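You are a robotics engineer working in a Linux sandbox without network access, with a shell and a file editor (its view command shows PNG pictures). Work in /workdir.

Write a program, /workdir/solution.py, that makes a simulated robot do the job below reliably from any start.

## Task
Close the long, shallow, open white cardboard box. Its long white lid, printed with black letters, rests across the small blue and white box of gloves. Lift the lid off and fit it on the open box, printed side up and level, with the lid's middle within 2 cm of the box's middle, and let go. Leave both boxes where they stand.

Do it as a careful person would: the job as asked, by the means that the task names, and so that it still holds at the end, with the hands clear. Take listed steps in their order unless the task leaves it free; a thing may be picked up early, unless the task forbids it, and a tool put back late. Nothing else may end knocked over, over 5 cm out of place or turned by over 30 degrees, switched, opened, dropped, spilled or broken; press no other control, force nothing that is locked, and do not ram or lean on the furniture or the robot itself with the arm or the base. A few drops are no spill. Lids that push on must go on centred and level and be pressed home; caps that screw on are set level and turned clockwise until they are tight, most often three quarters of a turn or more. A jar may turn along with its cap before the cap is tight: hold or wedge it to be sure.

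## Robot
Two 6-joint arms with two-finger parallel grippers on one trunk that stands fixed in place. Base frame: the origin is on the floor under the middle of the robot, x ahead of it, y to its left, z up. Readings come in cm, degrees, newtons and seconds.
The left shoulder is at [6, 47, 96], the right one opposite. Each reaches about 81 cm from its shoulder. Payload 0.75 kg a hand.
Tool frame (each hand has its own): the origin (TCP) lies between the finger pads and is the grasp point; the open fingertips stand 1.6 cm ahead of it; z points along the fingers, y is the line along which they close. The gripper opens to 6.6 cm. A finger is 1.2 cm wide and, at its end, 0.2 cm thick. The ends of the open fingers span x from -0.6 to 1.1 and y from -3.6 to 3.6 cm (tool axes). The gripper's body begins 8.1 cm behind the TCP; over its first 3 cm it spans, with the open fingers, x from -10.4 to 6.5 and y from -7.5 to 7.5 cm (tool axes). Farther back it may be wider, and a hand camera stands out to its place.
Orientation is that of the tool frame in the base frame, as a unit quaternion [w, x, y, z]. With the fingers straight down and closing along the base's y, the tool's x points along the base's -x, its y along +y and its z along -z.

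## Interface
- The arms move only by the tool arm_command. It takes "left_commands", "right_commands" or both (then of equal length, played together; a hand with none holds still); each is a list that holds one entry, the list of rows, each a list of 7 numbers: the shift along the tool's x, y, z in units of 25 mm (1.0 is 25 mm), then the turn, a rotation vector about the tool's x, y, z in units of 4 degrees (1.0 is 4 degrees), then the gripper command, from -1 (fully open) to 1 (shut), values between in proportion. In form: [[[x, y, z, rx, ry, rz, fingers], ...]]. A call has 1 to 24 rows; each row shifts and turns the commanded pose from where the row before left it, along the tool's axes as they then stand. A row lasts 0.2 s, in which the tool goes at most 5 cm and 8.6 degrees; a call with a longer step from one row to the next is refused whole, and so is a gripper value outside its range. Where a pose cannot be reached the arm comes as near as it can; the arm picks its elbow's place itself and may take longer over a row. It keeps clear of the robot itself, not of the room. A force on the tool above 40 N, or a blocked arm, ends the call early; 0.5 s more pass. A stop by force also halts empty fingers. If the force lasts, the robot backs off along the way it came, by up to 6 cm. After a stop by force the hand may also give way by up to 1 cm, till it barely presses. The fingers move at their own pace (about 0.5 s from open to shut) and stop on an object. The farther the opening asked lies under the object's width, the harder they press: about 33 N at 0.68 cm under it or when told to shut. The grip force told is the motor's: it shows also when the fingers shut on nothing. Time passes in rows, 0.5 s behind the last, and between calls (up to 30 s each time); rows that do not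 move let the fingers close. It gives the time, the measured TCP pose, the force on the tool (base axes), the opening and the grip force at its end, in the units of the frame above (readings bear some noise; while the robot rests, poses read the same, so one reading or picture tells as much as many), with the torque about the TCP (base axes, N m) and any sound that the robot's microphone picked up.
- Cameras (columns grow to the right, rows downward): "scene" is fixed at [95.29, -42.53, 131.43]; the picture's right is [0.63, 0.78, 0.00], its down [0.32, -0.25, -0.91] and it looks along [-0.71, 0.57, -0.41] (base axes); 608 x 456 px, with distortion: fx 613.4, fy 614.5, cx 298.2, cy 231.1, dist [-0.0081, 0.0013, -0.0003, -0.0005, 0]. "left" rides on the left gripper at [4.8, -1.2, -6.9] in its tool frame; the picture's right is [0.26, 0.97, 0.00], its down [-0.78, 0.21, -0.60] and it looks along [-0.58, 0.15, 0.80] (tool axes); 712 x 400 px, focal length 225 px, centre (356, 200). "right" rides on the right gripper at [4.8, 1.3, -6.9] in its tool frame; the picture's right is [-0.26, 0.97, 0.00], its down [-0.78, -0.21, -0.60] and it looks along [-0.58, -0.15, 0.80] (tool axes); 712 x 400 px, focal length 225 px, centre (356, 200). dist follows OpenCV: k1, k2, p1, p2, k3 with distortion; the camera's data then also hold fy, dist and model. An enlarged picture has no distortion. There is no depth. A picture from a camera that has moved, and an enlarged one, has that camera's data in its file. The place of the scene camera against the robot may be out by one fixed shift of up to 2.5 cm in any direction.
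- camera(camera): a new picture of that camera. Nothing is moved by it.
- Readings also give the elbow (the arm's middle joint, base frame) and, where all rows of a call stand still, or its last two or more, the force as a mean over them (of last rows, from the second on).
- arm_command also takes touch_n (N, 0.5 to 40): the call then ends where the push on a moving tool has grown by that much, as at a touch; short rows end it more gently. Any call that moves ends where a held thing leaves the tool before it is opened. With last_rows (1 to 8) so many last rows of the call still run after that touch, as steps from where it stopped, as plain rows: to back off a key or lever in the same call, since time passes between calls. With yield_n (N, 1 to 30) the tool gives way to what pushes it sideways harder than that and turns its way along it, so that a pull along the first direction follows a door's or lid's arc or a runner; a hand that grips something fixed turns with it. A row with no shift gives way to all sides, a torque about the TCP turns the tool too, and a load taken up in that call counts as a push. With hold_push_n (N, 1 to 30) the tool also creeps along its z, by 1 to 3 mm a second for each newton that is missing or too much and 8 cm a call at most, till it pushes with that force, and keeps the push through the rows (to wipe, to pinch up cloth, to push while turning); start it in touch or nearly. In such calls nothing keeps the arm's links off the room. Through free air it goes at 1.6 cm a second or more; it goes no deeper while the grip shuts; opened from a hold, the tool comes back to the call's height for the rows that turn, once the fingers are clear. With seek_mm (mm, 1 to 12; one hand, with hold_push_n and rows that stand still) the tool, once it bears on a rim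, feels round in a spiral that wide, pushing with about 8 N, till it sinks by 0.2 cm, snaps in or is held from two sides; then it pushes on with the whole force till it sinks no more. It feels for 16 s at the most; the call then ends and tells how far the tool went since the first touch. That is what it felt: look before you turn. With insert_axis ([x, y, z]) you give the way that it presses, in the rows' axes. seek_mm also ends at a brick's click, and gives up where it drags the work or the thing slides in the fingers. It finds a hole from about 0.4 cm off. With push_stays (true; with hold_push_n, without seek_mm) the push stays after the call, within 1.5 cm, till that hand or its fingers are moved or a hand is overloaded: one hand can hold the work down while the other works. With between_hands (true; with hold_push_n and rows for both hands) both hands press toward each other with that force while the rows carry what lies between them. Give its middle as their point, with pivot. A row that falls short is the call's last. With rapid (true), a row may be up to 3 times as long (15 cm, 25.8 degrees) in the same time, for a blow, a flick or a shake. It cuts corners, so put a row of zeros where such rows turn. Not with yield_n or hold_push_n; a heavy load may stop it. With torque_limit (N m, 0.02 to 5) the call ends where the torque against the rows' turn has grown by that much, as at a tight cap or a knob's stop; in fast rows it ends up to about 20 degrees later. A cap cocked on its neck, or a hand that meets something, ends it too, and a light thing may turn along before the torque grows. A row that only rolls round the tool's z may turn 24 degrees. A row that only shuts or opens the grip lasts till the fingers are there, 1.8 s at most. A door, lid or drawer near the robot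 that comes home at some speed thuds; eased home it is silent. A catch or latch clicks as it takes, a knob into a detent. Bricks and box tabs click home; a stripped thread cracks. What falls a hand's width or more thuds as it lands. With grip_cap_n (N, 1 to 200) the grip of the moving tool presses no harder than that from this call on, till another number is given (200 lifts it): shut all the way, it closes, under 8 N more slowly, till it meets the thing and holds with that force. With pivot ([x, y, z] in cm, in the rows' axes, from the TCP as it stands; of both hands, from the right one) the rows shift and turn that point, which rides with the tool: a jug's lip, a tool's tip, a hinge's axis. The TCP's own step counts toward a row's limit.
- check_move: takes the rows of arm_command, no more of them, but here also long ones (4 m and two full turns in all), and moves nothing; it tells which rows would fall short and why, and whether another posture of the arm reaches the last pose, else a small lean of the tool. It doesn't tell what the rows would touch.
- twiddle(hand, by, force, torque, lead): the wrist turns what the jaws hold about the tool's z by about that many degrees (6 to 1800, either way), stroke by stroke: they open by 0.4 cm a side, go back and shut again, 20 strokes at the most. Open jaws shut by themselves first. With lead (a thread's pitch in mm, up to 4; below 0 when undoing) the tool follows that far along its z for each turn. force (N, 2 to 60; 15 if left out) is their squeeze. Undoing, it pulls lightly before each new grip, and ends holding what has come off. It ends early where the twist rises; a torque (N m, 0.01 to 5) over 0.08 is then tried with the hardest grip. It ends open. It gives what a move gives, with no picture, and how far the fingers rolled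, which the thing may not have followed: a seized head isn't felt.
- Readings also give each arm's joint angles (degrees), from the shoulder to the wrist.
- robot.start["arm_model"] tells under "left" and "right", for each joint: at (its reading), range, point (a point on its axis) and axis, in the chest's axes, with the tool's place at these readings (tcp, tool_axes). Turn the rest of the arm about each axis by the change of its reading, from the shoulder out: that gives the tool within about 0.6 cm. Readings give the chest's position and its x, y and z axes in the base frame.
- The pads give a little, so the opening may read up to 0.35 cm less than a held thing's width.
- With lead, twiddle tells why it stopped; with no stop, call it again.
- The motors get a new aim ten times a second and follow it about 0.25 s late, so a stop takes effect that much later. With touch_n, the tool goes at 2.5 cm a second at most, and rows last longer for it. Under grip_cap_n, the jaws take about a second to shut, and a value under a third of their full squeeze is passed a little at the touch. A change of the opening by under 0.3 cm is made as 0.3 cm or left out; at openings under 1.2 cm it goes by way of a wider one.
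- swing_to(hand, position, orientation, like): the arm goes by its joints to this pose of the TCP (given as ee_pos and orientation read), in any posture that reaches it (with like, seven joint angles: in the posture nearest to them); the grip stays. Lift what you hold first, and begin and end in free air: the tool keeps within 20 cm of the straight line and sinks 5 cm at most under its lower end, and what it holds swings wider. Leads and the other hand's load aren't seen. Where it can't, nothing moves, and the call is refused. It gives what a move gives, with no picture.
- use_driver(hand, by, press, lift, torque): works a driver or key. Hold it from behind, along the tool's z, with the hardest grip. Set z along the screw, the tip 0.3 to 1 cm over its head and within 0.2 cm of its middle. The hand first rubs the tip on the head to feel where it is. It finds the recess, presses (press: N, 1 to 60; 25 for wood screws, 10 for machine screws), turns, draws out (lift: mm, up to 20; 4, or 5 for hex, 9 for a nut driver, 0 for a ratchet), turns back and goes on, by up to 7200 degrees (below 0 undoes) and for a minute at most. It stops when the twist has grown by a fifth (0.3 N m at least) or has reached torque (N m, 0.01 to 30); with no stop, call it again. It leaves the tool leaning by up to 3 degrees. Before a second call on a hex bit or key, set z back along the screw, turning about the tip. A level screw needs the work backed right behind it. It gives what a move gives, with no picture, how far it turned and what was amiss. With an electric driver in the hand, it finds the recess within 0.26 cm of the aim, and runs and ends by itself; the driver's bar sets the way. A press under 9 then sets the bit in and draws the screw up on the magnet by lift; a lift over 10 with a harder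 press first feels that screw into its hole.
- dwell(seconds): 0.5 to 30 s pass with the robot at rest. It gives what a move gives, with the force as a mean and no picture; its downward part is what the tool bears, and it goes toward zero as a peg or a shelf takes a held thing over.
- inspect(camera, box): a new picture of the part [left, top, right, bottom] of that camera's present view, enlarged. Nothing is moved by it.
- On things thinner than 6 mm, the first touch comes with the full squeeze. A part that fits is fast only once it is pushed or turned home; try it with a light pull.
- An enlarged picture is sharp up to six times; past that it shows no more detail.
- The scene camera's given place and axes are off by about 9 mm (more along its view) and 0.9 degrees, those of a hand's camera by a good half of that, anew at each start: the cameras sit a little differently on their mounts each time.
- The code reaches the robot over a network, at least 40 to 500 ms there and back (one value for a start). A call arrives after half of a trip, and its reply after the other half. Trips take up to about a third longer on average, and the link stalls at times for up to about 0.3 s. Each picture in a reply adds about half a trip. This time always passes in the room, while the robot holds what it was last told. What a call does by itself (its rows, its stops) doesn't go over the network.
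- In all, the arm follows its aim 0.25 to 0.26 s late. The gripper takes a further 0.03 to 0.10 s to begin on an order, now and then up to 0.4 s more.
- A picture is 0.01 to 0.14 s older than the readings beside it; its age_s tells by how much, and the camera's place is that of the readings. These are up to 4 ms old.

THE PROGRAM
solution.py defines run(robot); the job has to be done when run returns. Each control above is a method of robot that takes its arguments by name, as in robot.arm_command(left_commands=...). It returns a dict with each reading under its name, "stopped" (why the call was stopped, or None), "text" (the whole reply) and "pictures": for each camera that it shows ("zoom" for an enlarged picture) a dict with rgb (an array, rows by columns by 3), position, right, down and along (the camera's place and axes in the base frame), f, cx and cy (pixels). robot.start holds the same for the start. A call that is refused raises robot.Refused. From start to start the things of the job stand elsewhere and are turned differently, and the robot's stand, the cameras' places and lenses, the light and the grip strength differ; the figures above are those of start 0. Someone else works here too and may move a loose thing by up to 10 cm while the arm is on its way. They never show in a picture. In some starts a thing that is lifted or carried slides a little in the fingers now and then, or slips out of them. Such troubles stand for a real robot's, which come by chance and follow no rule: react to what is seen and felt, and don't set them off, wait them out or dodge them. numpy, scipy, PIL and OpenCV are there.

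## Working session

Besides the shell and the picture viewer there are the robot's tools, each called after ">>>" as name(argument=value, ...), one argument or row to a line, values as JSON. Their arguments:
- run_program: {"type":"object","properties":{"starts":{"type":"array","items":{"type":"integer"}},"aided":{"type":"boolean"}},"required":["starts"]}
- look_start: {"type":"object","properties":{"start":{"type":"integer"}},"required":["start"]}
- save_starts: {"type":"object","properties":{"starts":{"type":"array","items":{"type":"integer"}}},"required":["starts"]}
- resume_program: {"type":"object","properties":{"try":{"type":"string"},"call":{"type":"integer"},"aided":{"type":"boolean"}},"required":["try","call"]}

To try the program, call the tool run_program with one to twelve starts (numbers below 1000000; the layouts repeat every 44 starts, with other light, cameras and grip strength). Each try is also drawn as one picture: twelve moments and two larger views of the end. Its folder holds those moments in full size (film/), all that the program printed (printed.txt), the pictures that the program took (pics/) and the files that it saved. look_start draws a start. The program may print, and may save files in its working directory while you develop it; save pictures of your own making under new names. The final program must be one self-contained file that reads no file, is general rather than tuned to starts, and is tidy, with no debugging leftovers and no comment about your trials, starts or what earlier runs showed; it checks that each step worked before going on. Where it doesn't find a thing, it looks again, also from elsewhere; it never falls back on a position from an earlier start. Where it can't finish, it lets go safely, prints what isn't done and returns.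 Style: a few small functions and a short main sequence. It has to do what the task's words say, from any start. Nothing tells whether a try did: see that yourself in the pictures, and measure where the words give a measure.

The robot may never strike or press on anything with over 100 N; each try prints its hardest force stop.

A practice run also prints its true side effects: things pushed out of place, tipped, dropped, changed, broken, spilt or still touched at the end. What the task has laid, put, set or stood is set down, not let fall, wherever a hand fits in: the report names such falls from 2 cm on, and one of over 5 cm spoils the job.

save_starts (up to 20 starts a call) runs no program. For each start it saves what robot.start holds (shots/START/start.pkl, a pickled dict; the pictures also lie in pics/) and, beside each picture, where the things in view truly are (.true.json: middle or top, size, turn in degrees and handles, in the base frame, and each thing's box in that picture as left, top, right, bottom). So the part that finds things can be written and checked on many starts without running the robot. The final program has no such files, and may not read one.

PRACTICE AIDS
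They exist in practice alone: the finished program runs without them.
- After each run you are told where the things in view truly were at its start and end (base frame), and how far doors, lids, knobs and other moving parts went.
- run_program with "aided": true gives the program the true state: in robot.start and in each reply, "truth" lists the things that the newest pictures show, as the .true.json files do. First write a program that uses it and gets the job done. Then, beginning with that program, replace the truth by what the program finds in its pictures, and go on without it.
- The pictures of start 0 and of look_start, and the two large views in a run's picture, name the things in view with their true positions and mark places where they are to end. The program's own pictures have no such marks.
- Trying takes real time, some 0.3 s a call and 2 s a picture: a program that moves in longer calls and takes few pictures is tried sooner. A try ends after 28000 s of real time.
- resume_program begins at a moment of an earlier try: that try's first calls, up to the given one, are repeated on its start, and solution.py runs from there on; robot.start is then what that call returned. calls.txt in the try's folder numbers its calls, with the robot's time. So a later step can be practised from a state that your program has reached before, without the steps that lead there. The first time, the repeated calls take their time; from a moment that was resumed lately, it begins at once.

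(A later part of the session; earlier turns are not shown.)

View /workdir/runs/083_start1102/film.png

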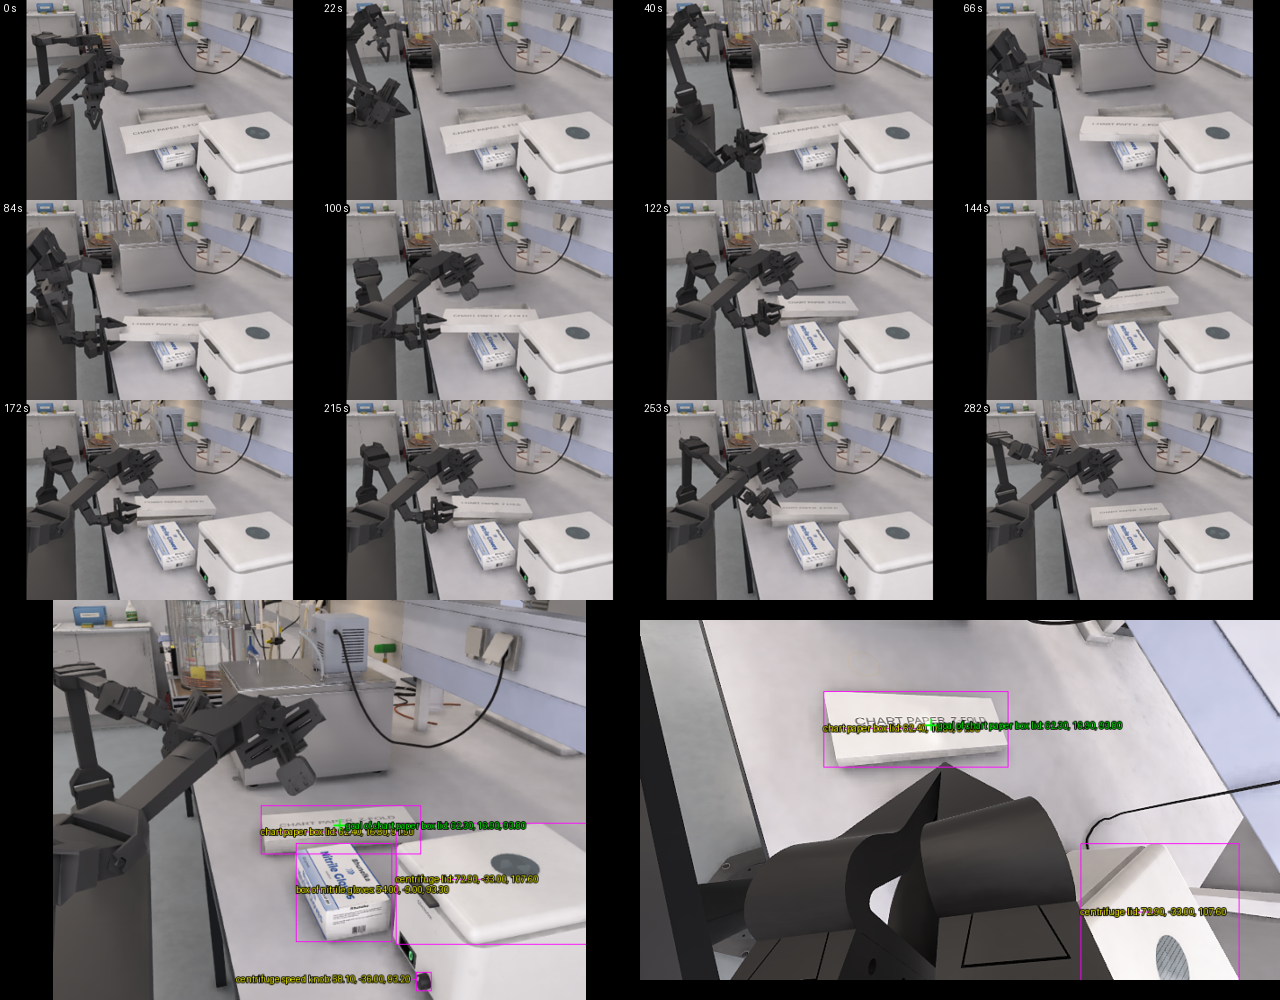

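>>> run_program(
  starts=[1111,1112,1113,1114,1115,1116,1117,1118,1119,1120,1121],
)

```text
start 1111: the program ran to its end; ended at 154 s after 104 calls; force stops 0; side effects: none; picture: runs/084_start1111/film.png
truly, at the start (base frame, cm): chart paper box lid middle [62.3, -13.0, 98.2], turned 0.0 degrees; chart paper box middle [49.6, 11.2, 91.6], turned 1.0 degrees; box of nitrile gloves middle [62.3, -13.0, 93.3], turned -90.0 degrees
truly, at the end (base frame, cm): chart paper box lid middle [50.0, 11.9, 91.9], turned 3.0 degrees; chart paper box middle [50.0, 11.9, 91.6], turned 4.0 degrees; warming bath return hose middle [62.3, 43.0, 128.3]
truly, parts that move: centrifuge lid turns from 0 (shut) to 100 (open) degrees: -0 at the start, -0 to -0 on the way, -0 at the end; centrifuge speed knob turns from 0 (shut) to 270 (open) degrees: 0 at the start, 0 to 0 on the way, 0 at the end

start 1112: the program ran to its end; ended at 163 s after 109 calls; force stops 0; side effects: none; picture: runs/084_start1112/film.png
truly, at the start (base frame, cm): chart paper box lid middle [51.4, -8.0, 98.2], turned 0.0 degrees; chart paper box middle [38.6, 23.7, 91.6], turned -6.0 degrees; centrifuge speed knob middle [48.0, -46.0, 93.2], turned to 0.0 degrees (shut 0.0, open 270.0); centrifuge lid middle [62.9, -43.0, 107.6], turned to -0.0 degrees (shut 0.0, open 100.0); centrifuge middle [63.2, -43.0, 98.0], turned -90.0 degrees; warming bath return hose middle [57.3, 48.0, 128.3]; box of nitrile gloves middle [51.4, -8.0, 93.3], turned -90.0 degrees; steel bath lid middle [46.5, 61.0, 120.7], turned -90.0 degrees
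truly, at the end (base frame, cm): chart paper box lid middle [39.2, 24.0, 91.9], turned -4.0 degrees; chart paper box middle [39.1, 24.0, 91.6], turned -4.0 degrees; box of nitrile gloves middle [51.4, -8.0, 93.3], turned -90.0 degrees
truly, parts that move: centrifuge speed knob turns from 0 (shut) to 270 (open) degrees: 0 at the start, 0 to 0 on the way, 0 at the end; centrifuge lid turns from 0 (shut) to 100 (open) degrees: -0 at the start, -0 to -0 on the way, -0 at the end

start 1113: the program ran to its end; ended at 187 s after 123 calls; force stops 0; side effects: none; picture: runs/084_start1113/film.png
truly, at the start (base frame, cm): chart paper box lid middle [49.0, -7.2, 98.2], turned 0.0 degrees; chart paper box middle [50.0, 17.5, 91.6], turned -21.0 degrees; box of nitrile gloves middle [49.0, -7.2, 93.3], turned -90.0 degrees; centrifuge lid middle [67.9, -48.0, 107.6], turned to -0.0 degrees (shut 0.0, open 100.0); centrifuge middle [68.2, -48.0, 98.0], turned -90.0 degrees; steel bath lid middle [51.5, 56.0, 120.7], turned -90.0 degrees; warming bath return hose middle [62.3, 43.0, 128.3]
truly, at the end (base frame, cm): chart paper box lid middle [50.8, 18.0, 91.9], turned -18.0 degrees; chart paper box middle [50.7, 18.0, 91.6], turned -18.0 degrees; box of nitrile gloves middle [49.0, -7.2, 93.3], turned -90.0 degrees; steel bath lid middle [51.5, 56.0, 120.7], turned -90.0 degrees; warming bath return hose middle [62.3, 43.0, 128.3]
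truly, parts that move: centrifuge lid turns from 0 (shut) to 100 (open) degrees: -0 at the start, -0 to -0 on the way, -0 at the end

start 1114: the program ran to its end; ended at 199 s after 120 calls; force stops 0; side effects: none; picture: runs/084_start1114/film.png
truly, at the start (base frame, cm): chart paper box lid middle [39.1, -8.0, 98.2], turned 0.0 degrees; chart paper box middle [41.3, 24.8, 91.6], turned -10.0 degrees; centrifuge power button middle [53.7, -51.4, 92.6], slid to -0.0 (shut 0.0, open 0.2); centrifuge speed knob middle [53.1, -46.0, 93.2], turned to 0.0 degrees (shut 0.0, open 270.0); box of nitrile gloves middle [39.1, -8.0, 93.3], turned -90.0 degrees; centrifuge lid middle [67.9, -43.0, 107.6], turned to -0.0 degrees (shut 0.0, open 100.0); centrifuge middle [68.2, -43.0, 98.0], turned -90.0 degrees
truly, at the end (base frame, cm): chart paper box lid middle [41.4, 25.3, 91.9], turned -9.0 degrees; chart paper box middle [41.3, 25.3, 91.6], turned -9.0 degrees; box of nitrile gloves middle [39.1, -8.0, 93.3], turned -90.0 degrees
truly, parts that move: centrifuge power button slides from 0 (shut) to 2 (open) mm: -0 at the start, -0 to -0 on the way, -0 at the end; centrifuge speed knob turns from 0 (shut) to 270 (open) degrees: 0 at the start, 0 to 0 on the way, 0 at the end; centrifuge lid turns from 0 (shut) to 100 (open) degrees: -0 at the start, -0 to -0 on the way, -0 at the end

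start 1115: the program ran to its end; ended at 223 s after 130 calls; force stops 0; side effects: none; picture: runs/084_start1115/film.png
truly, at the start (base frame, cm): chart paper box lid middle [42.1, -18.0, 98.2], turned 0.0 degrees; chart paper box middle [53.6, 6.0, 91.6], turned -18.0 degrees; box of nitrile gloves middle [42.1, -18.0, 93.3], turned -90.0 degrees; centrifuge lid middle [67.9, -53.0, 107.6], turned to -0.0 degrees (shut 0.0, open 100.0)
truly, at the end (base frame, cm): chart paper box lid middle [54.1, 6.0, 91.9], turned -15.0 degrees; chart paper box middle [54.1, 6.1, 91.6], turned -15.0 degrees; box of nitrile gloves middle [42.1, -18.0, 93.3], turned -90.0 degrees; warming bath return hose middle [62.3, 38.0, 128.3]
truly, parts that move: centrifuge lid turns from 0 (shut) to 100 (open) degrees: -0 at the start, -0 to -0 on the way, -0 at the end

start 1116: the program ran to its end; ended at 190 s after 119 calls; force stops 0; side effects: none; picture: runs/084_start1116/film.png
truly, at the start (base frame, cm): chart paper box lid middle [49.0, -4.5, 98.2], turned 0.0 degrees; chart paper box middle [46.9, 22.5, 91.6], turned 168.0 degrees; centrifuge power button middle [53.7, -56.4, 92.6], slid to -0.0 (shut 0.0, open 0.2); centrifuge speed knob middle [53.0, -51.0, 93.2], turned to 0.0 degrees (shut 0.0, open 270.0); box of nitrile gloves middle [49.0, -4.5, 93.3], turned -90.0 degrees; centrifuge lid middle [67.9, -48.0, 107.6], turned to -0.0 degrees (shut 0.0, open 100.0); centrifuge middle [68.2, -48.0, 98.0], turned -90.0 degrees
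truly, at the end (base frame, cm): chart paper box lid middle [47.5, 22.7, 91.9], turned -10.0 degrees; chart paper box middle [47.4, 22.8, 91.6], turned 170.0 degrees; box of nitrile gloves middle [49.0, -4.5, 93.3], turned -90.0 degrees
truly, parts that move: centrifuge power button slides from 0 (shut) to 2 (open) mm: -0 at the start, -0 to -0 on the way, -0 at the end; centrifuge speed knob turns from 0 (shut) to 270 (open) degrees: 0 at the start, 0 to 0 on the way, 0 at the end; centrifuge lid turns from 0 (shut) to 100 (open) degrees: -0 at the start, -0 to -0 on the way, -0 at the end

start 1117: the program ran to its end; ended at 192 s after 124 calls; force stops 0; side effects: none; picture: runs/084_start1117/film.png
truly, at the start (base frame, cm): chart paper box lid middle [54.8, -8.0, 98.2], turned 0.0 degrees; chart paper box middle [64.1, 12.4, 91.6], turned -174.0 degrees; centrifuge lid middle [67.9, -43.0, 107.6], turned to -0.0 degrees (shut 0.0, open 100.0)
truly, at the end (base frame, cm): chart paper box lid middle [64.1, 12.8, 91.9], turned 8.0 degrees; chart paper box middle [64.0, 12.8, 91.6], turned -172.0 degrees; box of nitrile gloves middle [54.8, -8.0, 93.3], turned -90.0 degrees; centrifuge lid middle [67.9, -43.0, 107.6], turned to -0.0 degrees (shut 0.0, open 100.0)
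truly, parts that move: centrifuge lid turns from 0 (shut) to 100 (open) degrees: -0 at the start, -0 to -0 on the way, -0 at the end; centrifuge speed knob turns from 0 (shut) to 270 (open) degrees: 0 at the start, 0 to 0 on the way, 0 at the end; centrifuge power button slides from 0 (shut) to 2 (open) mm: -0 at the start, -0 to -0 on the way, -0 at the end

start 1118: the program ran to its end; ended at 156 s after 116 calls; force stops 0; side effects: none; picture: runs/084_start1118/film.png
truly, at the start (base frame, cm): chart paper box lid middle [49.0, -20.8, 98.2], turned 0.0 degrees; chart paper box middle [46.0, 15.5, 91.6], turned 80.0 degrees; box of nitrile gloves middle [49.0, -20.8, 93.3], turned -90.0 degrees
truly, at the end (base frame, cm): chart paper box lid middle [45.6, 16.1, 91.9], turned 81.0 degrees; chart paper box middle [45.7, 16.1, 91.6], turned 81.0 degrees; box of nitrile gloves middle [49.0, -20.8, 93.3], turned -90.0 degrees; warming bath return hose middle [62.3, 43.0, 128.3]
truly, parts that move: centrifuge lid turns from 0 (shut) to 100 (open) degrees: -0 at the start, -0 to -0 on the way, -0 at the end; centrifuge speed knob turns from 0 (shut) to 270 (open) degrees: 0 at the start, 0 to 0 on the way, 0 at the end; centrifuge power button slides from 0 (shut) to 2 (open) mm: -0 at the start, -0 to -0 on the way, -0 at the end

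start 1119: the program ran to its end; ended at 206 s after 135 calls; force stops 0; side effects: none; picture: runs/084_start1119/film.png
truly, at the start (base frame, cm): chart paper box lid middle [63.2, -18.0, 98.2], turned 0.0 degrees; chart paper box middle [57.3, 10.2, 91.6], turned 157.0 degrees; box of nitrile gloves middle [63.2, -18.0, 93.3], turned -90.0 degrees
truly, at the end (base frame, cm): chart paper box lid middle [58.7, 10.7, 91.9], turned -20.0 degrees; chart paper box middle [58.6, 10.6, 91.6], turned 160.0 degrees; box of nitrile gloves middle [63.2, -18.0, 93.3], turned -90.0 degrees; warming bath return hose middle [62.3, 38.0, 128.3]; steel bath lid middle [51.5, 51.0, 120.7], turned -90.0 degrees; warming bath cord middle [84.2, 16.7, 114.8]
truly, parts that move: centrifuge lid turns from 0 (shut) to 100 (open) degrees: -0 at the start, -0 to -0 on the way, -0 at the end; centrifuge speed knob turns from 0 (shut) to 270 (open) degrees: 0 at the start, 0 to 0 on the way, 0 at the end

start 1120: the program ran to its end; ended at 231 s after 118 calls; force stops 0; side effects: none; picture: runs/084_start1120/film.png
truly, at the start (base frame, cm): chart paper box lid middle [49.0, -1.2, 98.2], turned 0.0 degrees; chart paper box middle [56.5, 22.1, 91.6], turned -8.0 degrees; centrifuge power button middle [53.7, -56.4, 92.6], slid to -0.0 (shut 0.0, open 0.2); centrifuge speed knob middle [53.1, -51.0, 93.2], turned to 0.0 degrees (shut 0.0, open 270.0); box of nitrile gloves middle [49.0, -1.2, 93.3], turned -90.0 degrees; centrifuge lid middle [67.9, -48.0, 107.6], turned to -0.0 degrees (shut 0.0, open 100.0); centrifuge middle [68.2, -48.0, 98.0], turned -90.0 degrees; steel bath lid middle [51.5, 56.0, 120.7],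 turned -90.0 degrees; warming bath return hose middle [62.3, 43.0, 128.3]
truly, at the end (base frame, cm): chart paper box lid middle [56.5, 22.8, 91.9], turned -6.0 degrees; chart paper box middle [56.4, 22.8, 91.6], turned -6.0 degrees; box of nitrile gloves middle [49.0, -1.2, 93.3], turned -90.0 degrees; warming bath return hose middle [62.3, 43.0, 128.3]; steel bath lid middle [51.5, 56.0, 120.7], turned -90.0 degrees
truly, parts that move: centrifuge power button slides from 0 (shut) to 2 (open) mm: -0 at the start, -0 to -0 on the way, -0 at the end; centrifuge speed knob turns from 0 (shut) to 270 (open) degrees: 0 at the start, 0 to 0 on the way, 0 at the end; centrifuge lid turns from 0 (shut) to 100 (open) degrees: -0 at the start, -0 to -0 on the way, -0 at the end

start 1121: the program ran to its end; ended at 255 s after 132 calls; force stops 0; side effects: none; picture: runs/084_start1121/film.png
truly, at the start (base frame, cm): chart paper box lid middle [49.0, -10.3, 98.2], turned 0.0 degrees; chart paper box middle [60.9, 16.4, 91.6], turned 11.0 degrees; centrifuge power button middle [53.7, -61.4, 92.6], slid to -0.0 (shut 0.0, open 0.2); centrifuge speed knob middle [53.0, -56.0, 93.2], turned to 0.0 degrees (shut 0.0, open 270.0); box of nitrile gloves middle [49.0, -10.3, 93.3], turned -90.0 degrees; centrifuge lid middle [67.9, -53.0, 107.6], turned to -0.0 degrees (shut 0.0, open 100.0); centrifuge middle [68.2, -53.0, 98.0], turned -90.0 degrees
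truly, at the end (base frame, cm): chart paper box lid middle [60.7, 17.0, 91.9], turned 13.0 degrees; chart paper box middle [60.6, 17.0, 91.6], turned 12.0 degrees; box of nitrile gloves middle [49.0, -10.3, 93.3], turned -90.0 degrees; warming bath cord middle [84.2, 16.7, 114.8]
truly, parts that move: centrifuge power button slides from 0 (shut) to 2 (open) mm: -0 at the start, -0 to -0 on the way, -0 at the end; centrifuge speed knob turns from 0 (shut) to 270 (open) degrees: 0 at the start, 0 to 0 on the way, 0 at the end; centrifuge lid turns from 0 (shut) to 100 (open) degrees: -0 at the start, -0 to -0 on the way, -0 at the end
```

```bash
cd /workdir && cmp solution.py final_082.py && echo same && wc -l solution.py && grep -n "note(\|DEV\|truth\|open(" solution.py | head
```

```text
same
1002 solution.py
```

>>> run_program(
  starts=[1122,1123,1124,1125,1126,1127,1128,1129,1130,1131,1132],
  aided=false,
)

```text
start 1122: the program ran to its end; ended at 214 s after 133 calls; force stops 0; side effects: none; picture: runs/085_start1122/film.png
truly, at the start (base frame, cm): chart paper box lid middle [56.9, -13.0, 98.2], turned 0.0 degrees; chart paper box middle [47.2, 14.0, 91.6], turned -26.0 degrees; box of nitrile gloves middle [56.9, -13.0, 93.3], turned -90.0 degrees; centrifuge lid middle [67.9, -48.0, 107.6], turned to -0.0 degrees (shut 0.0, open 100.0); centrifuge middle [68.2, -48.0, 98.0], turned -90.0 degrees
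truly, at the end (base frame, cm): chart paper box lid middle [47.9, 13.8, 91.9], turned -22.0 degrees; chart paper box middle [47.8, 13.8, 91.6], turned -22.0 degrees; box of nitrile gloves middle [56.9, -13.0, 93.3], turned -90.0 degrees; steel bath lid middle [51.5, 56.0, 120.7], turned -90.0 degrees
truly, parts that move: centrifuge lid turns from 0 (shut) to 100 (open) degrees: -0 at the start, -0 to -0 on the way, -0 at the end

start 1123: the program ran to its end; ended at 243 s after 137 calls; force stops 0; side effects: none; picture: runs/085_start1123/film.png
truly, at the start (base frame, cm): chart paper box lid middle [49.0, -8.4, 98.2], turned 0.0 degrees; chart paper box middle [53.6, 18.7, 91.6], turned -5.0 degrees; box of nitrile gloves middle [49.0, -8.4, 93.3], turned -90.0 degrees; warming bath return hose middle [62.3, 43.0, 128.3]; steel bath lid middle [51.5, 56.0, 120.7], turned -90.0 degrees
truly, at the end (base frame, cm): chart paper box lid middle [54.3, 19.2, 91.9], turned -3.0 degrees; chart paper box middle [54.2, 19.1, 91.6], turned -3.0 degrees; box of nitrile gloves middle [49.0, -8.4, 93.3], turned -90.0 degrees; warming bath return hose middle [62.3, 43.0, 128.3]; steel bath lid middle [51.5, 56.0, 120.7], turned -90.0 degrees
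truly, parts that move: centrifuge lid turns from 0 (shut) to 100 (open) degrees: -0 at the start, -0 to -0 on the way, -0 at the end; centrifuge speed knob turns from 0 (shut) to 270 (open) degrees: 0 at the start, 0 to 0 on the way, 0 at the end; centrifuge power button slides from 0 (shut) to 2 (open) mm: -0 at the start, -0 to -0 on the way, -0 at the end

start 1124: the program ran to its end; ended at 160 s after 94 calls; force stops 0; side effects: none; picture: runs/085_start1124/film.png
truly, at the start (base frame, cm): chart paper box lid middle [54.0, -4.8, 98.2], turned 0.0 degrees; chart paper box middle [49.9, 24.4, 91.6], turned 13.0 degrees; centrifuge power button middle [58.7, -56.4, 92.6], slid to -0.0 (shut 0.0, open 0.2); centrifuge speed knob middle [58.0, -51.0, 93.2], turned to 0.0 degrees (shut 0.0, open 270.0); centrifuge lid middle [72.9, -48.0, 107.6], turned to -0.0 degrees (shut 0.0, open 100.0); box of nitrile gloves middle [54.0, -4.8, 93.3], turned -90.0 degrees; centrifuge middle [73.2, -48.0, 98.0], turned -90.0 degrees
truly, at the end (base frame, cm): chart paper box lid middle [50.1, 24.3, 91.9], turned 14.0 degrees; chart paper box middle [50.0, 24.4, 91.6], turned 14.0 degrees; box of nitrile gloves middle [54.0, -4.8, 93.3], turned -90.0 degrees
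truly, parts that move: centrifuge power button slides from 0 (shut) to 2 (open) mm: -0 at the start, -0 to -0 on the way, -0 at the end; centrifuge speed knob turns from 0 (shut) to 270 (open) degrees: 0 at the start, 0 to 0 on the way, 0 at the end; centrifuge lid turns from 0 (shut) to 100 (open) degrees: -0 at the start, -0 to -0 on the way, -0 at the end

start 1125: the program ran to its end; ended at 178 s after 119 calls; force stops 0; side effects: none; picture: runs/085_start1125/film.png
truly, at the start (base frame, cm): chart paper box lid middle [44.0, 0.4, 98.2], turned 0.0 degrees; chart paper box middle [35.8, 31.3, 91.6], turned 164.0 degrees; centrifuge speed knob middle [48.1, -46.0, 93.2], turned to 0.0 degrees (shut 0.0, open 270.0); centrifuge power button middle [48.7, -51.4, 92.6], slid to -0.0 (shut 0.0, open 0.2); centrifuge lid middle [62.9, -43.0, 107.6], turned to -0.0 degrees (shut 0.0, open 100.0); box of nitrile gloves middle [44.0, 0.4, 93.3], turned -90.0 degrees; centrifuge middle [63.2, -43.0, 98.0], turned -90.0 degrees
truly, at the end (base frame, cm): chart paper box lid middle [35.7, 31.6, 91.9], turned -14.0 degrees; chart paper box middle [35.7, 31.7, 91.6], turned 166.0 degrees; box of nitrile gloves middle [44.0, 0.4, 93.3], turned -90.0 degrees
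truly, parts that move: centrifuge speed knob turns from 0 (shut) to 270 (open) degrees: 0 at the start, 0 to 0 on the way, 0 at the end; centrifuge power button slides from 0 (shut) to 2 (open) mm: -0 at the start, -0 to -0 on the way, -0 at the end; centrifuge lid turns from 0 (shut) to 100 (open) degrees: -0 at the start, -0 to -0 on the way, -0 at the end

start 1126: the program ran to its end; ended at 189 s after 128 calls; force stops 0; side effects: none; picture: runs/085_start1126/film.png
truly, at the start (base frame, cm): chart paper box lid middle [39.2, -8.0, 98.2], turned 0.0 degrees; chart paper box middle [43.3, 19.5, 91.6], turned 165.0 degrees; centrifuge speed knob middle [53.1, -46.0, 93.2], turned to 0.0 degrees (shut 0.0, open 270.0); box of nitrile gloves middle [39.2, -8.0, 93.3], turned -90.0 degrees; centrifuge lid middle [67.9, -43.0, 107.6], turned to -0.0 degrees (shut 0.0, open 100.0); centrifuge middle [68.2, -43.0, 98.0], turned -90.0 degrees
truly, at the end (base frame, cm): chart paper box lid middle [43.5, 20.0, 91.9], turned -13.0 degrees; chart paper box middle [43.4, 20.1, 91.6], turned 167.0 degrees; box of nitrile gloves middle [39.2, -8.0, 93.3], turned -90.0 degrees
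truly, parts that move: centrifuge speed knob turns from 0 (shut) to 270 (open) degrees: 0 at the start, 0 to 0 on the way, 0 at the end; centrifuge lid turns from 0 (shut) to 100 (open) degrees: -0 at the start, -0 to -0 on the way, -0 at the end; centrifuge power button slides from 0 (shut) to 2 (open) mm: -0 at the start, -0 to -0 on the way, -0 at the end

start 1127: the program ran to its end; ended at 178 s after 98 calls; force stops 0; side effects: none; picture: runs/085_start1127/film.png
truly, at the start (base frame, cm): chart paper box lid middle [54.0, -1.8, 98.2], turned 0.0 degrees; chart paper box middle [49.8, 17.6, 91.6], turned 178.0 degrees; box of nitrile gloves middle [54.0, -1.8, 93.3], turned -90.0 degrees
truly, at the end (base frame, cm): chart paper box lid middle [50.0, 17.9, 91.9], turned 0.0 degrees; chart paper box middle [49.9, 18.0, 91.6], turned 180.0 degrees; box of nitrile gloves middle [54.0, -1.8, 93.3], turned -90.0 degrees
truly, parts that move: centrifuge speed knob turns from 0 (shut) to 270 (open) degrees: 0 at the start, 0 to 0 on the way, 0 at the end; centrifuge lid turns from 0 (shut) to 100 (open) degrees: -0 at the start, -0 to -0 on the way, -0 at the end; centrifuge power button slides from 0 (shut) to 2 (open) mm: -0 at the start, -0 to -0 on the way, -0 at the end

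start 1128: the program ran to its end; ended at 199 s after 124 calls; force stops 0; side effects: none; picture: runs/085_start1128/film.png
truly, at the start (base frame, cm): chart paper box lid middle [64.9, -18.0, 98.2], turned 0.0 degrees; chart paper box middle [62.7, 13.4, 91.6], turned -28.0 degrees; box of nitrile gloves middle [64.9, -18.0, 93.3], turned -90.0 degrees
truly, at the end (base frame, cm): chart paper box lid middle [63.2, 13.8, 91.9], turned -26.0 degrees; chart paper box middle [63.2, 13.8, 91.6], turned -26.0 degrees; steel bath lid middle [56.5, 51.0, 120.7], turned -90.0 degrees; warming bath return hose middle [67.3, 38.0, 128.3]; box of nitrile gloves middle [64.9, -18.0, 93.3], turned -90.0 degrees
truly, parts that move: centrifuge lid turns from 0 (shut) to 100 (open) degrees: -0 at the start, -0 to -0 on the way, -0 at the end; centrifuge speed knob turns from 0 (shut) to 270 (open) degrees: 0 at the start, 0 to 0 on the way, 0 at the end

start 1129: the program ran to its end; ended at 311 s after 188 calls; force stops 0; side effects: none; picture: runs/085_start1129/film.png
truly, at the start (base frame, cm): chart paper box lid middle [54.0, -9.7, 98.2], turned 0.0 degrees; chart paper box middle [58.6, 16.2, 91.6], turned -178.0 degrees; box of nitrile gloves middle [54.0, -9.7, 93.3], turned -90.0 degrees
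truly, at the end (base frame, cm): chart paper box lid middle [58.2, 16.8, 91.9], turned 4.0 degrees; chart paper box middle [58.2, 16.7, 91.6], turned -176.0 degrees; box of nitrile gloves middle [54.0, -9.7, 93.3], turned -90.0 degrees; warming bath return hose middle [67.3, 38.0, 128.3]
truly, parts that move: centrifuge lid turns from 0 (shut) to 100 (open) degrees: -0 at the start, -0 to -0 on the way, -0 at the end; centrifuge speed knob turns from 0 (shut) to 270 (open) degrees: 0 at the start, 0 to 0 on the way, 0 at the end; centrifuge power button slides from 0 (shut) to 2 (open) mm: -0 at the start, -0 to -0 on the way, -0 at the end
Trouble: the lid has slid in the fingers

start 1130: the program ran to its end; ended at 198 s after 116 calls; force stops 0; side effects: none; picture: runs/085_start1130/film.png
truly, at the start (base frame, cm): chart paper box lid middle [34.3, -13.0, 98.2], turned 0.0 degrees; chart paper box middle [39.5, 24.3, 91.6], turned 5.0 degrees; box of nitrile gloves middle [34.3, -13.0, 93.3], turned -90.0 degrees; warming bath return hose middle [57.3, 43.0, 128.3]; steel bath lid middle [46.5, 56.0, 120.7], turned -90.0 degrees
truly, at the end (base frame, cm): chart paper box lid middle [39.4, 24.7, 91.9], turned 6.0 degrees; chart paper box middle [39.3, 24.7, 91.6], turned 6.0 degrees; box of nitrile gloves middle [34.3, -13.0, 93.3], turned -90.0 degrees
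truly, parts that move: centrifuge speed knob turns from 0 (shut) to 270 (open) degrees: 0 at the start, 0 to 0 on the way, 0 at the end; centrifuge lid turns from 0 (shut) to 100 (open) degrees: -0 at the start, -0 to -0 on the way, -0 at the end; centrifuge power button slides from 0 (shut) to 2 (open) mm: -0 at the start, -0 to -0 on the way, -0 at the end

start 1131: the program ran to its end; ended at 163 s after 108 calls; force stops 0; side effects: none; picture: runs/085_start1131/film.png
truly, at the start (base frame, cm): chart paper box lid middle [44.0, 6.5, 98.2], turned 0.0 degrees; chart paper box middle [54.4, 31.3, 91.6], turned -178.0 degrees; centrifuge speed knob middle [48.1, -46.0, 93.2], turned to 0.0 degrees (shut 0.0, open 270.0); centrifuge power button middle [48.7, -51.4, 92.6], slid to -0.0 (shut 0.0, open 0.2); box of nitrile gloves middle [44.0, 6.5, 93.3], turned -90.0 degrees; centrifuge lid middle [62.9, -43.0, 107.6], turned to -0.0 degrees (shut 0.0, open 100.0); centrifuge middle [63.2, -43.0, 98.0], turned -90.0 degrees; warming bath cord middle [79.2, 26.7, 114.8]
truly, at the end (base frame, cm): chart paper box lid middle [54.2, 32.2, 91.9], turned 3.0 degrees; chart paper box middle [54.1, 32.2, 91.6], turned -177.0 degrees; box of nitrile gloves middle [44.0, 6.5, 93.3], turned -90.0 degrees; warming bath cord middle [79.2, 26.7, 114.8]
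truly, parts that move: centrifuge speed knob turns from 0 (shut) to 270 (open) degrees: 0 at the start, 0 to 0 on the way, 0 at the end; centrifuge power button slides from 0 (shut) to 2 (open) mm: -0 at the start, -0 to -0 on the way, -0 at the end; centrifuge lid turns from 0 (shut) to 100 (open) degrees: -0 at the start, -0 to -0 on the way, -0 at the end

start 1132: the program ran to its end; ended at 145 s after 98 calls; force stops 0; side effects: none; picture: runs/085_start1132/film.png
truly, at the start (base frame, cm): chart paper box lid middle [42.6, -18.0, 98.2], turned 0.0 degrees; chart paper box middle [44.6, 5.6, 91.6], turned 14.0 degrees; box of nitrile gloves middle [42.6, -18.0, 93.3], turned -90.0 degrees; centrifuge speed knob middle [53.0, -56.0, 93.2], turned to 0.0 degrees (shut 0.0, open 270.0); centrifuge lid middle [67.9, -53.0, 107.6], turned to -0.0 degrees (shut 0.0, open 100.0)
truly, at the end (base frame, cm): chart paper box lid middle [44.8, 6.4, 91.9], turned 16.0 degrees; chart paper box middle [44.7, 6.4, 91.6], turned 16.0 degrees; box of nitrile gloves middle [42.6, -18.0, 93.3], turned -90.0 degrees; warming bath return hose middle [62.3, 38.0, 128.3]
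truly, parts that move: centrifuge speed knob turns from 0 (shut) to 270 (open) degrees: 0 at the start, 0 to 0 on the way, 0 at the end; centrifuge lid turns from 0 (shut) to 100 (open) degrees: -0 at the start, -0 to -0 on the way, -0 at the end
```

>>> run_program(
  starts=[1133,1134,1135,1136,1137,1138,1139,1140,1141,1142,1143],
  aided=false,
)

```text
start 1133: the program ran to its end; ended at 203 s after 127 calls; force stops 0; side effects: none; picture: runs/086_start1133/film.png
truly, at the start (base frame, cm): chart paper box lid middle [54.0, -26.4, 98.2], turned 0.0 degrees; chart paper box middle [49.0, 12.9, 91.6], turned -9.0 degrees; centrifuge power button middle [58.7, -61.4, 92.6], slid to -0.0 (shut 0.0, open 0.2); centrifuge speed knob middle [58.0, -56.0, 93.2], turned to 0.0 degrees (shut 0.0, open 270.0)
truly, at the end (base frame, cm): chart paper box lid middle [49.1, 13.0, 91.9], turned -6.0 degrees; chart paper box middle [49.0, 13.0, 91.6], turned -6.0 degrees; box of nitrile gloves middle [54.0, -26.4, 93.3], turned -90.0 degrees
truly, parts that move: centrifuge power button slides from 0 (shut) to 2 (open) mm: -0 at the start, -0 to -0 on the way, -0 at the end; centrifuge speed knob turns from 0 (shut) to 270 (open) degrees: 0 at the start, 0 to 0 on the way, 0 at the end; centrifuge lid turns from 0 (shut) to 100 (open) degrees: -0 at the start, -0 to -0 on the way, -0 at the end

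start 1134: the program ran to its end; ended at 249 s after 137 calls; force stops 0; side effects: none; picture: runs/086_start1134/film.png
truly, at the start (base frame, cm): chart paper box lid middle [49.0, -4.9, 98.2], turned 0.0 degrees; chart paper box middle [48.8, 24.0, 91.6], turned 17.0 degrees; centrifuge power button middle [53.7, -56.4, 92.6], slid to -0.0 (shut 0.0, open 0.2); centrifuge speed knob middle [53.1, -51.0, 93.2], turned to 0.0 degrees (shut 0.0, open 270.0); box of nitrile gloves middle [49.0, -4.9, 93.3], turned -90.0 degrees; centrifuge lid middle [67.9, -48.0, 107.6], turned to -0.0 degrees (shut 0.0, open 100.0); centrifuge middle [68.2, -48.0, 98.0], turned -90.0 degrees
truly, at the end (base frame, cm): chart paper box lid middle [48.7, 23.8, 91.9], turned 16.0 degrees; chart paper box middle [48.6, 23.8, 91.6], turned 16.0 degrees; box of nitrile gloves middle [49.0, -4.9, 93.3], turned -90.0 degrees
truly, parts that move: centrifuge power button slides from 0 (shut) to 2 (open) mm: -0 at the start, -0 to -0 on the way, -0 at the end; centrifuge speed knob turns from 0 (shut) to 270 (open) degrees: 0 at the start, 0 to 0 on the way, 0 at the end; centrifuge lid turns from 0 (shut) to 100 (open) degrees: -0 at the start, -0 to -0 on the way, -0 at the end

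start 1135: the program ran to its end; ended at 186 s after 125 calls; force stops 0; side effects: none; picture: runs/086_start1135/film.png
truly, at the start (base frame, cm): chart paper box lid middle [40.9, -13.0, 98.2], turned 0.0 degrees; chart paper box middle [35.4, 19.3, 91.6], turned 137.0 degrees; centrifuge power button middle [48.7, -56.4, 92.6], slid to -0.0 (shut 0.0, open 0.2); centrifuge speed knob middle [48.0, -51.0, 93.2], turned to 0.0 degrees (shut 0.0, open 270.0); box of nitrile gloves middle [40.9, -13.0, 93.3], turned -90.0 degrees; centrifuge lid middle [62.9, -48.0, 107.6], turned to -0.0 degrees (shut 0.0, open 100.0); centrifuge middle [63.2, -48.0, 98.0], turned -90.0 degrees
truly, at the end (base frame, cm): chart paper box lid middle [35.7, 20.0, 91.9], turned -41.0 degrees; chart paper box middle [35.7, 20.1, 91.6], turned 139.0 degrees; box of nitrile gloves middle [40.9, -13.0, 93.3], turned -90.0 degrees
truly, parts that move: centrifuge power button slides from 0 (shut) to 2 (open) mm: -0 at the start, -0 to -0 on the way, -0 at the end; centrifuge speed knob turns from 0 (shut) to 270 (open) degrees: 0 at the start, 0 to 0 on the way, 0 at the end; centrifuge lid turns from 0 (shut) to 100 (open) degrees: -0 at the start, -0 to -0 on the way, -0 at the end

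start 1136: the program ran to its end; ended at 208 s after 145 calls; force stops 0; side effects: none; picture: runs/086_start1136/film.png
truly, at the start (base frame, cm): chart paper box lid middle [60.9, -8.0, 98.2], turned 0.0 degrees; chart paper box middle [63.8, 15.7, 91.6], turned 4.0 degrees; box of nitrile gloves middle [60.9, -8.0, 93.3], turned -90.0 degrees; centrifuge lid middle [67.9, -43.0, 107.6], turned to -0.0 degrees (shut 0.0, open 100.0); centrifuge middle [68.2, -43.0, 98.0], turned -90.0 degrees
truly, at the end (base frame, cm): chart paper box lid middle [63.8, 16.3, 91.9], turned 5.0 degrees; chart paper box middle [63.7, 16.4, 91.6], turned 5.0 degrees; box of nitrile gloves middle [60.9, -8.0, 93.3], turned -90.0 degrees; warming bath return hose middle [62.3, 48.0, 128.3]
truly, parts that move: centrifuge lid turns from 0 (shut) to 100 (open) degrees: -0 at the start, -0 to -0 on the way, -0 at the end; centrifuge speed knob turns from 0 (shut) to 270 (open) degrees: 0 at the start, 0 to 0 on the way, 0 at the end

start 1137: the program ran to its end; ended at 128 s after 96 calls; force stops 0; side effects: none; picture: runs/086_start1137/film.png
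truly, at the start (base frame, cm): chart paper box lid middle [54.0, -22.9, 98.2], turned 0.0 degrees; chart paper box middle [47.1, 15.8, 91.6], turned -162.0 degrees; box of nitrile gloves middle [54.0, -22.9, 93.3], turned -90.0 degrees
truly, at the end (base frame, cm): chart paper box lid middle [47.6, 16.1, 91.9], turned 20.0 degrees; chart paper box middle [47.5, 16.1, 91.6], turned -160.0 degrees; warming bath return hose middle [67.3, 43.0, 128.3]; steel bath lid middle [56.5, 56.0, 120.7], turned -90.0 degrees
truly, parts that move: centrifuge lid turns from 0 (shut) to 100 (open) degrees: -0 at the start, -0 to -0 on the way, -0 at the end; centrifuge speed knob turns from 0 (shut) to 270 (open) degrees: 0 at the start, 0 to 0 on the way, 0 at the end; centrifuge power button slides from 0 (shut) to 2 (open) mm: -0 at the start, -0 to -0 on the way, -0 at the end
Trouble: stopped in row 14 (right hand): the held thing left the tool; the commanded pose is now the measured one

start 1138: the program ran to its end; ended at 172 s after 115 calls; force stops 0; side effects: none; picture: runs/086_start1138/film.png
truly, at the start (base frame, cm): chart paper box lid middle [49.0, -9.0, 98.2], turned 0.0 degrees; chart paper box middle [41.4, 20.9, 91.6], turned 172.0 degrees; box of nitrile gloves middle [49.0, -9.0, 93.3], turned -90.0 degrees; centrifuge lid middle [67.9, -48.0, 107.6], turned to -0.0 degrees (shut 0.0, open 100.0); centrifuge middle [68.2, -48.0, 98.0], turned -90.0 degrees
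truly, at the end (base frame, cm): chart paper box lid middle [41.3, 21.3, 91.9], turned -5.0 degrees; chart paper box middle [41.2, 21.3, 91.6], turned 175.0 degrees; box of nitrile gloves middle [49.0, -9.0, 93.3], turned -90.0 degrees
truly, parts that move: centrifuge lid turns from 0 (shut) to 100 (open) degrees: -0 at the start, -0 to -0 on the way, -0 at the end

start 1139: the program ran to its end; ended at 220 s after 120 calls; force stops 0; side effects: none; picture: runs/086_start1139/film.png
truly, at the start (base frame, cm): chart paper box lid middle [54.0, -10.9, 98.2], turned 0.0 degrees; chart paper box middle [48.1, 15.4, 91.6], turned 0.0 degrees; centrifuge power button middle [58.7, -61.4, 92.6], slid to -0.0 (shut 0.0, open 0.2); centrifuge speed knob middle [58.0, -56.0, 93.2], turned to 0.0 degrees (shut 0.0, open 270.0); box of nitrile gloves middle [54.0, -10.9, 93.3], turned -90.0 degrees; centrifuge lid middle [72.9, -53.0, 107.6], turned to -0.0 degrees (shut 0.0, open 100.0); centrifuge middle [73.2, -53.0, 98.0], turned -90.0 degrees
truly, at the end (base frame, cm): chart paper box lid middle [48.6, 16.0, 91.9], turned 1.0 degrees; chart paper box middle [48.5, 15.9, 91.6], turned 1.0 degrees; box of nitrile gloves middle [54.0, -10.9, 93.3], turned -90.0 degrees
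truly, parts that move: centrifuge power button slides from 0 (shut) to 2 (open) mm: -0 at the start, -0 to -0 on the way, -0 at the end; centrifuge speed knob turns from 0 (shut) to 270 (open) degrees: 0 at the start, 0 to 0 on the way, 0 at the end; centrifuge lid turns from 0 (shut) to 100 (open) degrees: -0 at the start, -0 to -0 on the way, -0 at the end

start 1140: the program ran to its end; ended at 137 s after 99 calls; force stops 0; side effects: none; picture: runs/086_start1140/film.png
truly, at the start (base frame, cm): chart paper box lid middle [55.8, -3.0, 98.2], turned 0.0 degrees; chart paper box middle [50.2, 26.3, 91.6], turned -4.0 degrees; box of nitrile gloves middle [55.8, -3.0, 93.3], turned -90.0 degrees; centrifuge lid middle [67.9, -38.0, 107.6], turned to -0.0 degrees (shut 0.0, open 100.0); centrifuge middle [68.2, -38.0, 98.0], turned -90.0 degrees
truly, at the end (base frame, cm): chart paper box lid middle [50.2, 26.8, 91.9], turned -2.0 degrees; chart paper box middle [50.1, 26.8, 91.6], turned -3.0 degrees; box of nitrile gloves middle [55.8, -3.0, 93.3], turned -90.0 degrees
truly, parts that move: centrifuge lid turns from 0 (shut) to 100 (open) degrees: -0 at the start, -0 to -0 on the way, -0 at the end

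start 1141: the program ran to its end; ended at 140 s after 101 calls; force stops 0; side effects: none; picture: runs/086_start1141/film.png
truly, at the start (base frame, cm): chart paper box lid middle [54.0, 2.4, 98.2], turned 0.0 degrees; chart paper box middle [61.1, 25.9, 91.6], turned -179.0 degrees; box of nitrile gloves middle [54.0, 2.4, 93.3], turned -90.0 degrees; steel bath lid middle [56.5, 56.0, 120.7], turned -90.0 degrees
truly, at the end (base frame, cm): chart paper box lid middle [61.6, 26.8, 91.9], turned 3.0 degrees; chart paper box middle [61.5, 26.8, 91.6], turned -177.0 degrees; box of nitrile gloves middle [54.0, 2.4, 93.3], turned -90.0 degrees; warming bath return hose middle [67.3, 43.0, 128.3]; steel bath lid middle [56.5, 56.0, 120.7], turned -90.0 degrees
truly, parts that move: centrifuge lid turns from 0 (shut) to 100 (open) degrees: -0 at the start, -0 to -0 on the way, -0 at the end; centrifuge speed knob turns from 0 (shut) to 270 (open) degrees: 0 at the start, 0 to 0 on the way, 0 at the end

start 1142: the program ran to its end; ended at 135 s after 96 calls; force stops 0; side effects: none; picture: runs/086_start1142/film.png
truly, at the start (base frame, cm): chart paper box lid middle [49.0, -21.0, 98.2], turned 0.0 degrees; chart paper box middle [49.0, 9.0, 91.6], turned -165.0 degrees; box of nitrile gloves middle [49.0, -21.0, 93.3], turned -90.0 degrees; centrifuge power button middle [53.7, -61.4, 92.6], slid to -0.0 (shut 0.0, open 0.2); centrifuge speed knob middle [53.0, -56.0, 93.2], turned to 0.0 degrees (shut 0.0, open 270.0)
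truly, at the end (base frame, cm): chart paper box lid middle [48.8, 9.3, 91.9], turned 16.0 degrees; chart paper box middle [48.7, 9.3, 91.6], turned -164.0 degrees; box of nitrile gloves middle [49.0, -21.0, 93.3], turned -90.0 degrees; warming bath return hose middle [62.3, 38.0, 128.3]; steel bath lid middle [51.5, 51.0, 120.7], turned -90.0 degrees
truly, parts that move: centrifuge power button slides from 0 (shut) to 2 (open) mm: -0 at the start, -0 to -0 on the way, -0 at the end; centrifuge speed knob turns from 0 (shut) to 270 (open) degrees: 0 at the start, 0 to 0 on the way, 0 at the end; centrifuge lid turns from 0 (shut) to 100 (open) degrees: -0 at the start, -0 to -0 on the way, -0 at the end

start 1143: the simulator could not run this start; take another
```

```bash
cd /workdir && for d in runs/085_start*; do echo "$d: $(cat $d/printed.txt | head -3)"; done
```

```text
runs/085_start1122: 
runs/085_start1123: 
runs/085_start1124: 
runs/085_start1125: 
runs/085_start1126: 
runs/085_start1127: 
runs/085_start1128: 
runs/085_start1129: Trouble: the lid has slid in the fingers
runs/085_start1130: 
runs/085_start1131: 
runs/085_start1132: 
```

View /workdir/runs/086_start1137/film.png

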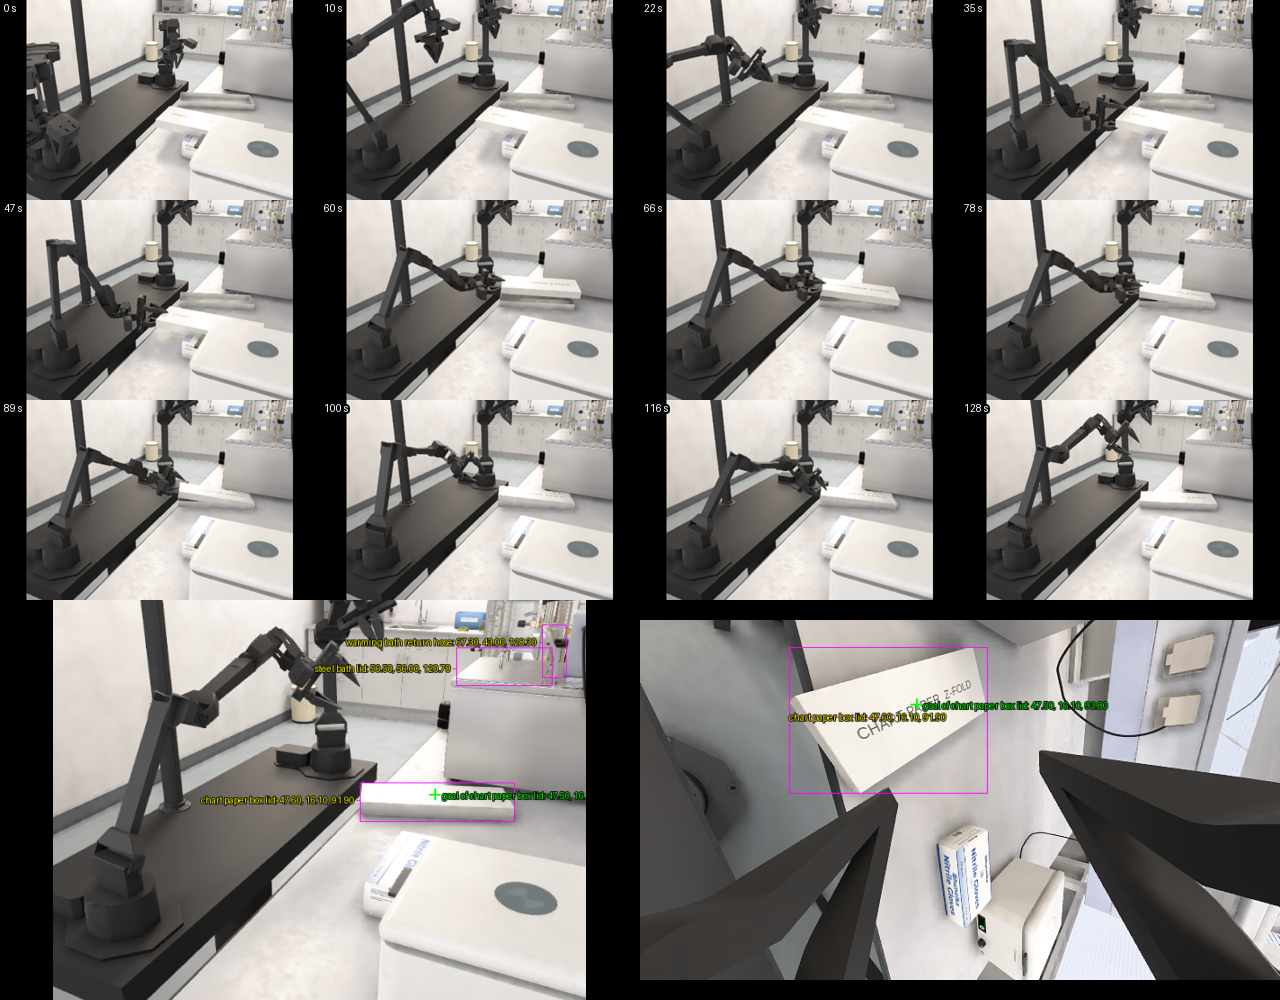

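```bash
cd /workdir && cat runs/086_start1137/printed.txt; cut -c1-220 runs/086_start1137/calls.txt | tail -70; ls runs/086_start1137 runs/086_start1137/film
```

```text
Trouble: stopped in row 14 (right hand): the held thing left the tool; the commanded pose is now the measured one
27 38.5 s arm_command
28 41.1 s swing_to
29 41.2 s inspect
30 42.2 s inspect
31 44.6 s arm_command
32 45.8 s arm_command
33 45.8 s inspect
34 46.8 s inspect
35 49.4 s arm_command
36 50.5 s arm_command
37 54.5 s arm_command
38 54.6 s inspect
39 54.8 s inspect
40 56.8 s arm_command
41 56.9 s inspect
42 59.5 s arm_command
43 59.6 s inspect
44 61.7 s arm_command
45 61.8 s inspect
46 63.5 s arm_command
47 63.6 s inspect
48 65.5 s arm_command
49 65.6 s inspect
50 65.7 s inspect
51 67.5 s arm_command
52 67.6 s inspect
53 69.4 s arm_command
54 69.5 s inspect
55 71.5 s arm_command
56 71.6 s inspect
57 73.4 s arm_command
58 73.5 s inspect
59 75.7 s arm_command
60 75.8 s inspect
61 78.2 s arm_command
62 78.2 s inspect
63 80.2 s arm_command
64 81.6 s arm_command
65 82.8 s arm_command
66 84.0 s arm_command
67 85.4 s arm_command
68 85.5 s inspect
69 88.1 s arm_command
70 89.3 s arm_command
71 91.1 s arm_command
72 92.3 s arm_command
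73 94.3 s arm_command
74 95.5 s arm_command
75 96.8 s arm_command
76 96.9 s inspect
77 99.6 s arm_command
78 100.5 s swing_to
79 100.6 s inspect
80 103.8 s arm_command
81 105.0 s arm_command
82 105.1 s inspect
83 108.0 s arm_command
84 109.1 s arm_command
85 110.5 s arm_command
86 111.9 s arm_command
87 113.4 s arm_command
88 116.0 s arm_command
89 119.5 s arm_command
90 120.9 s arm_command
91 122.7 s arm_command
92 124.8 s arm_command
93 124.9 s inspect
94 125.0 s inspect
95 125.7 s inspect
96 127.6 s arm_command
runs/086_start1137:
calls.txt
film
film.png
pics
printed.txt
solution.py

runs/086_start1137/film:
00_0s.png
01_10s.png
02_22s.png
03_35s.png
04_47s.png
05_60s.png
06_66s.png
07_78s.png
08_89s.png
09_100s.png
10_116s.png
11_128s.png
```

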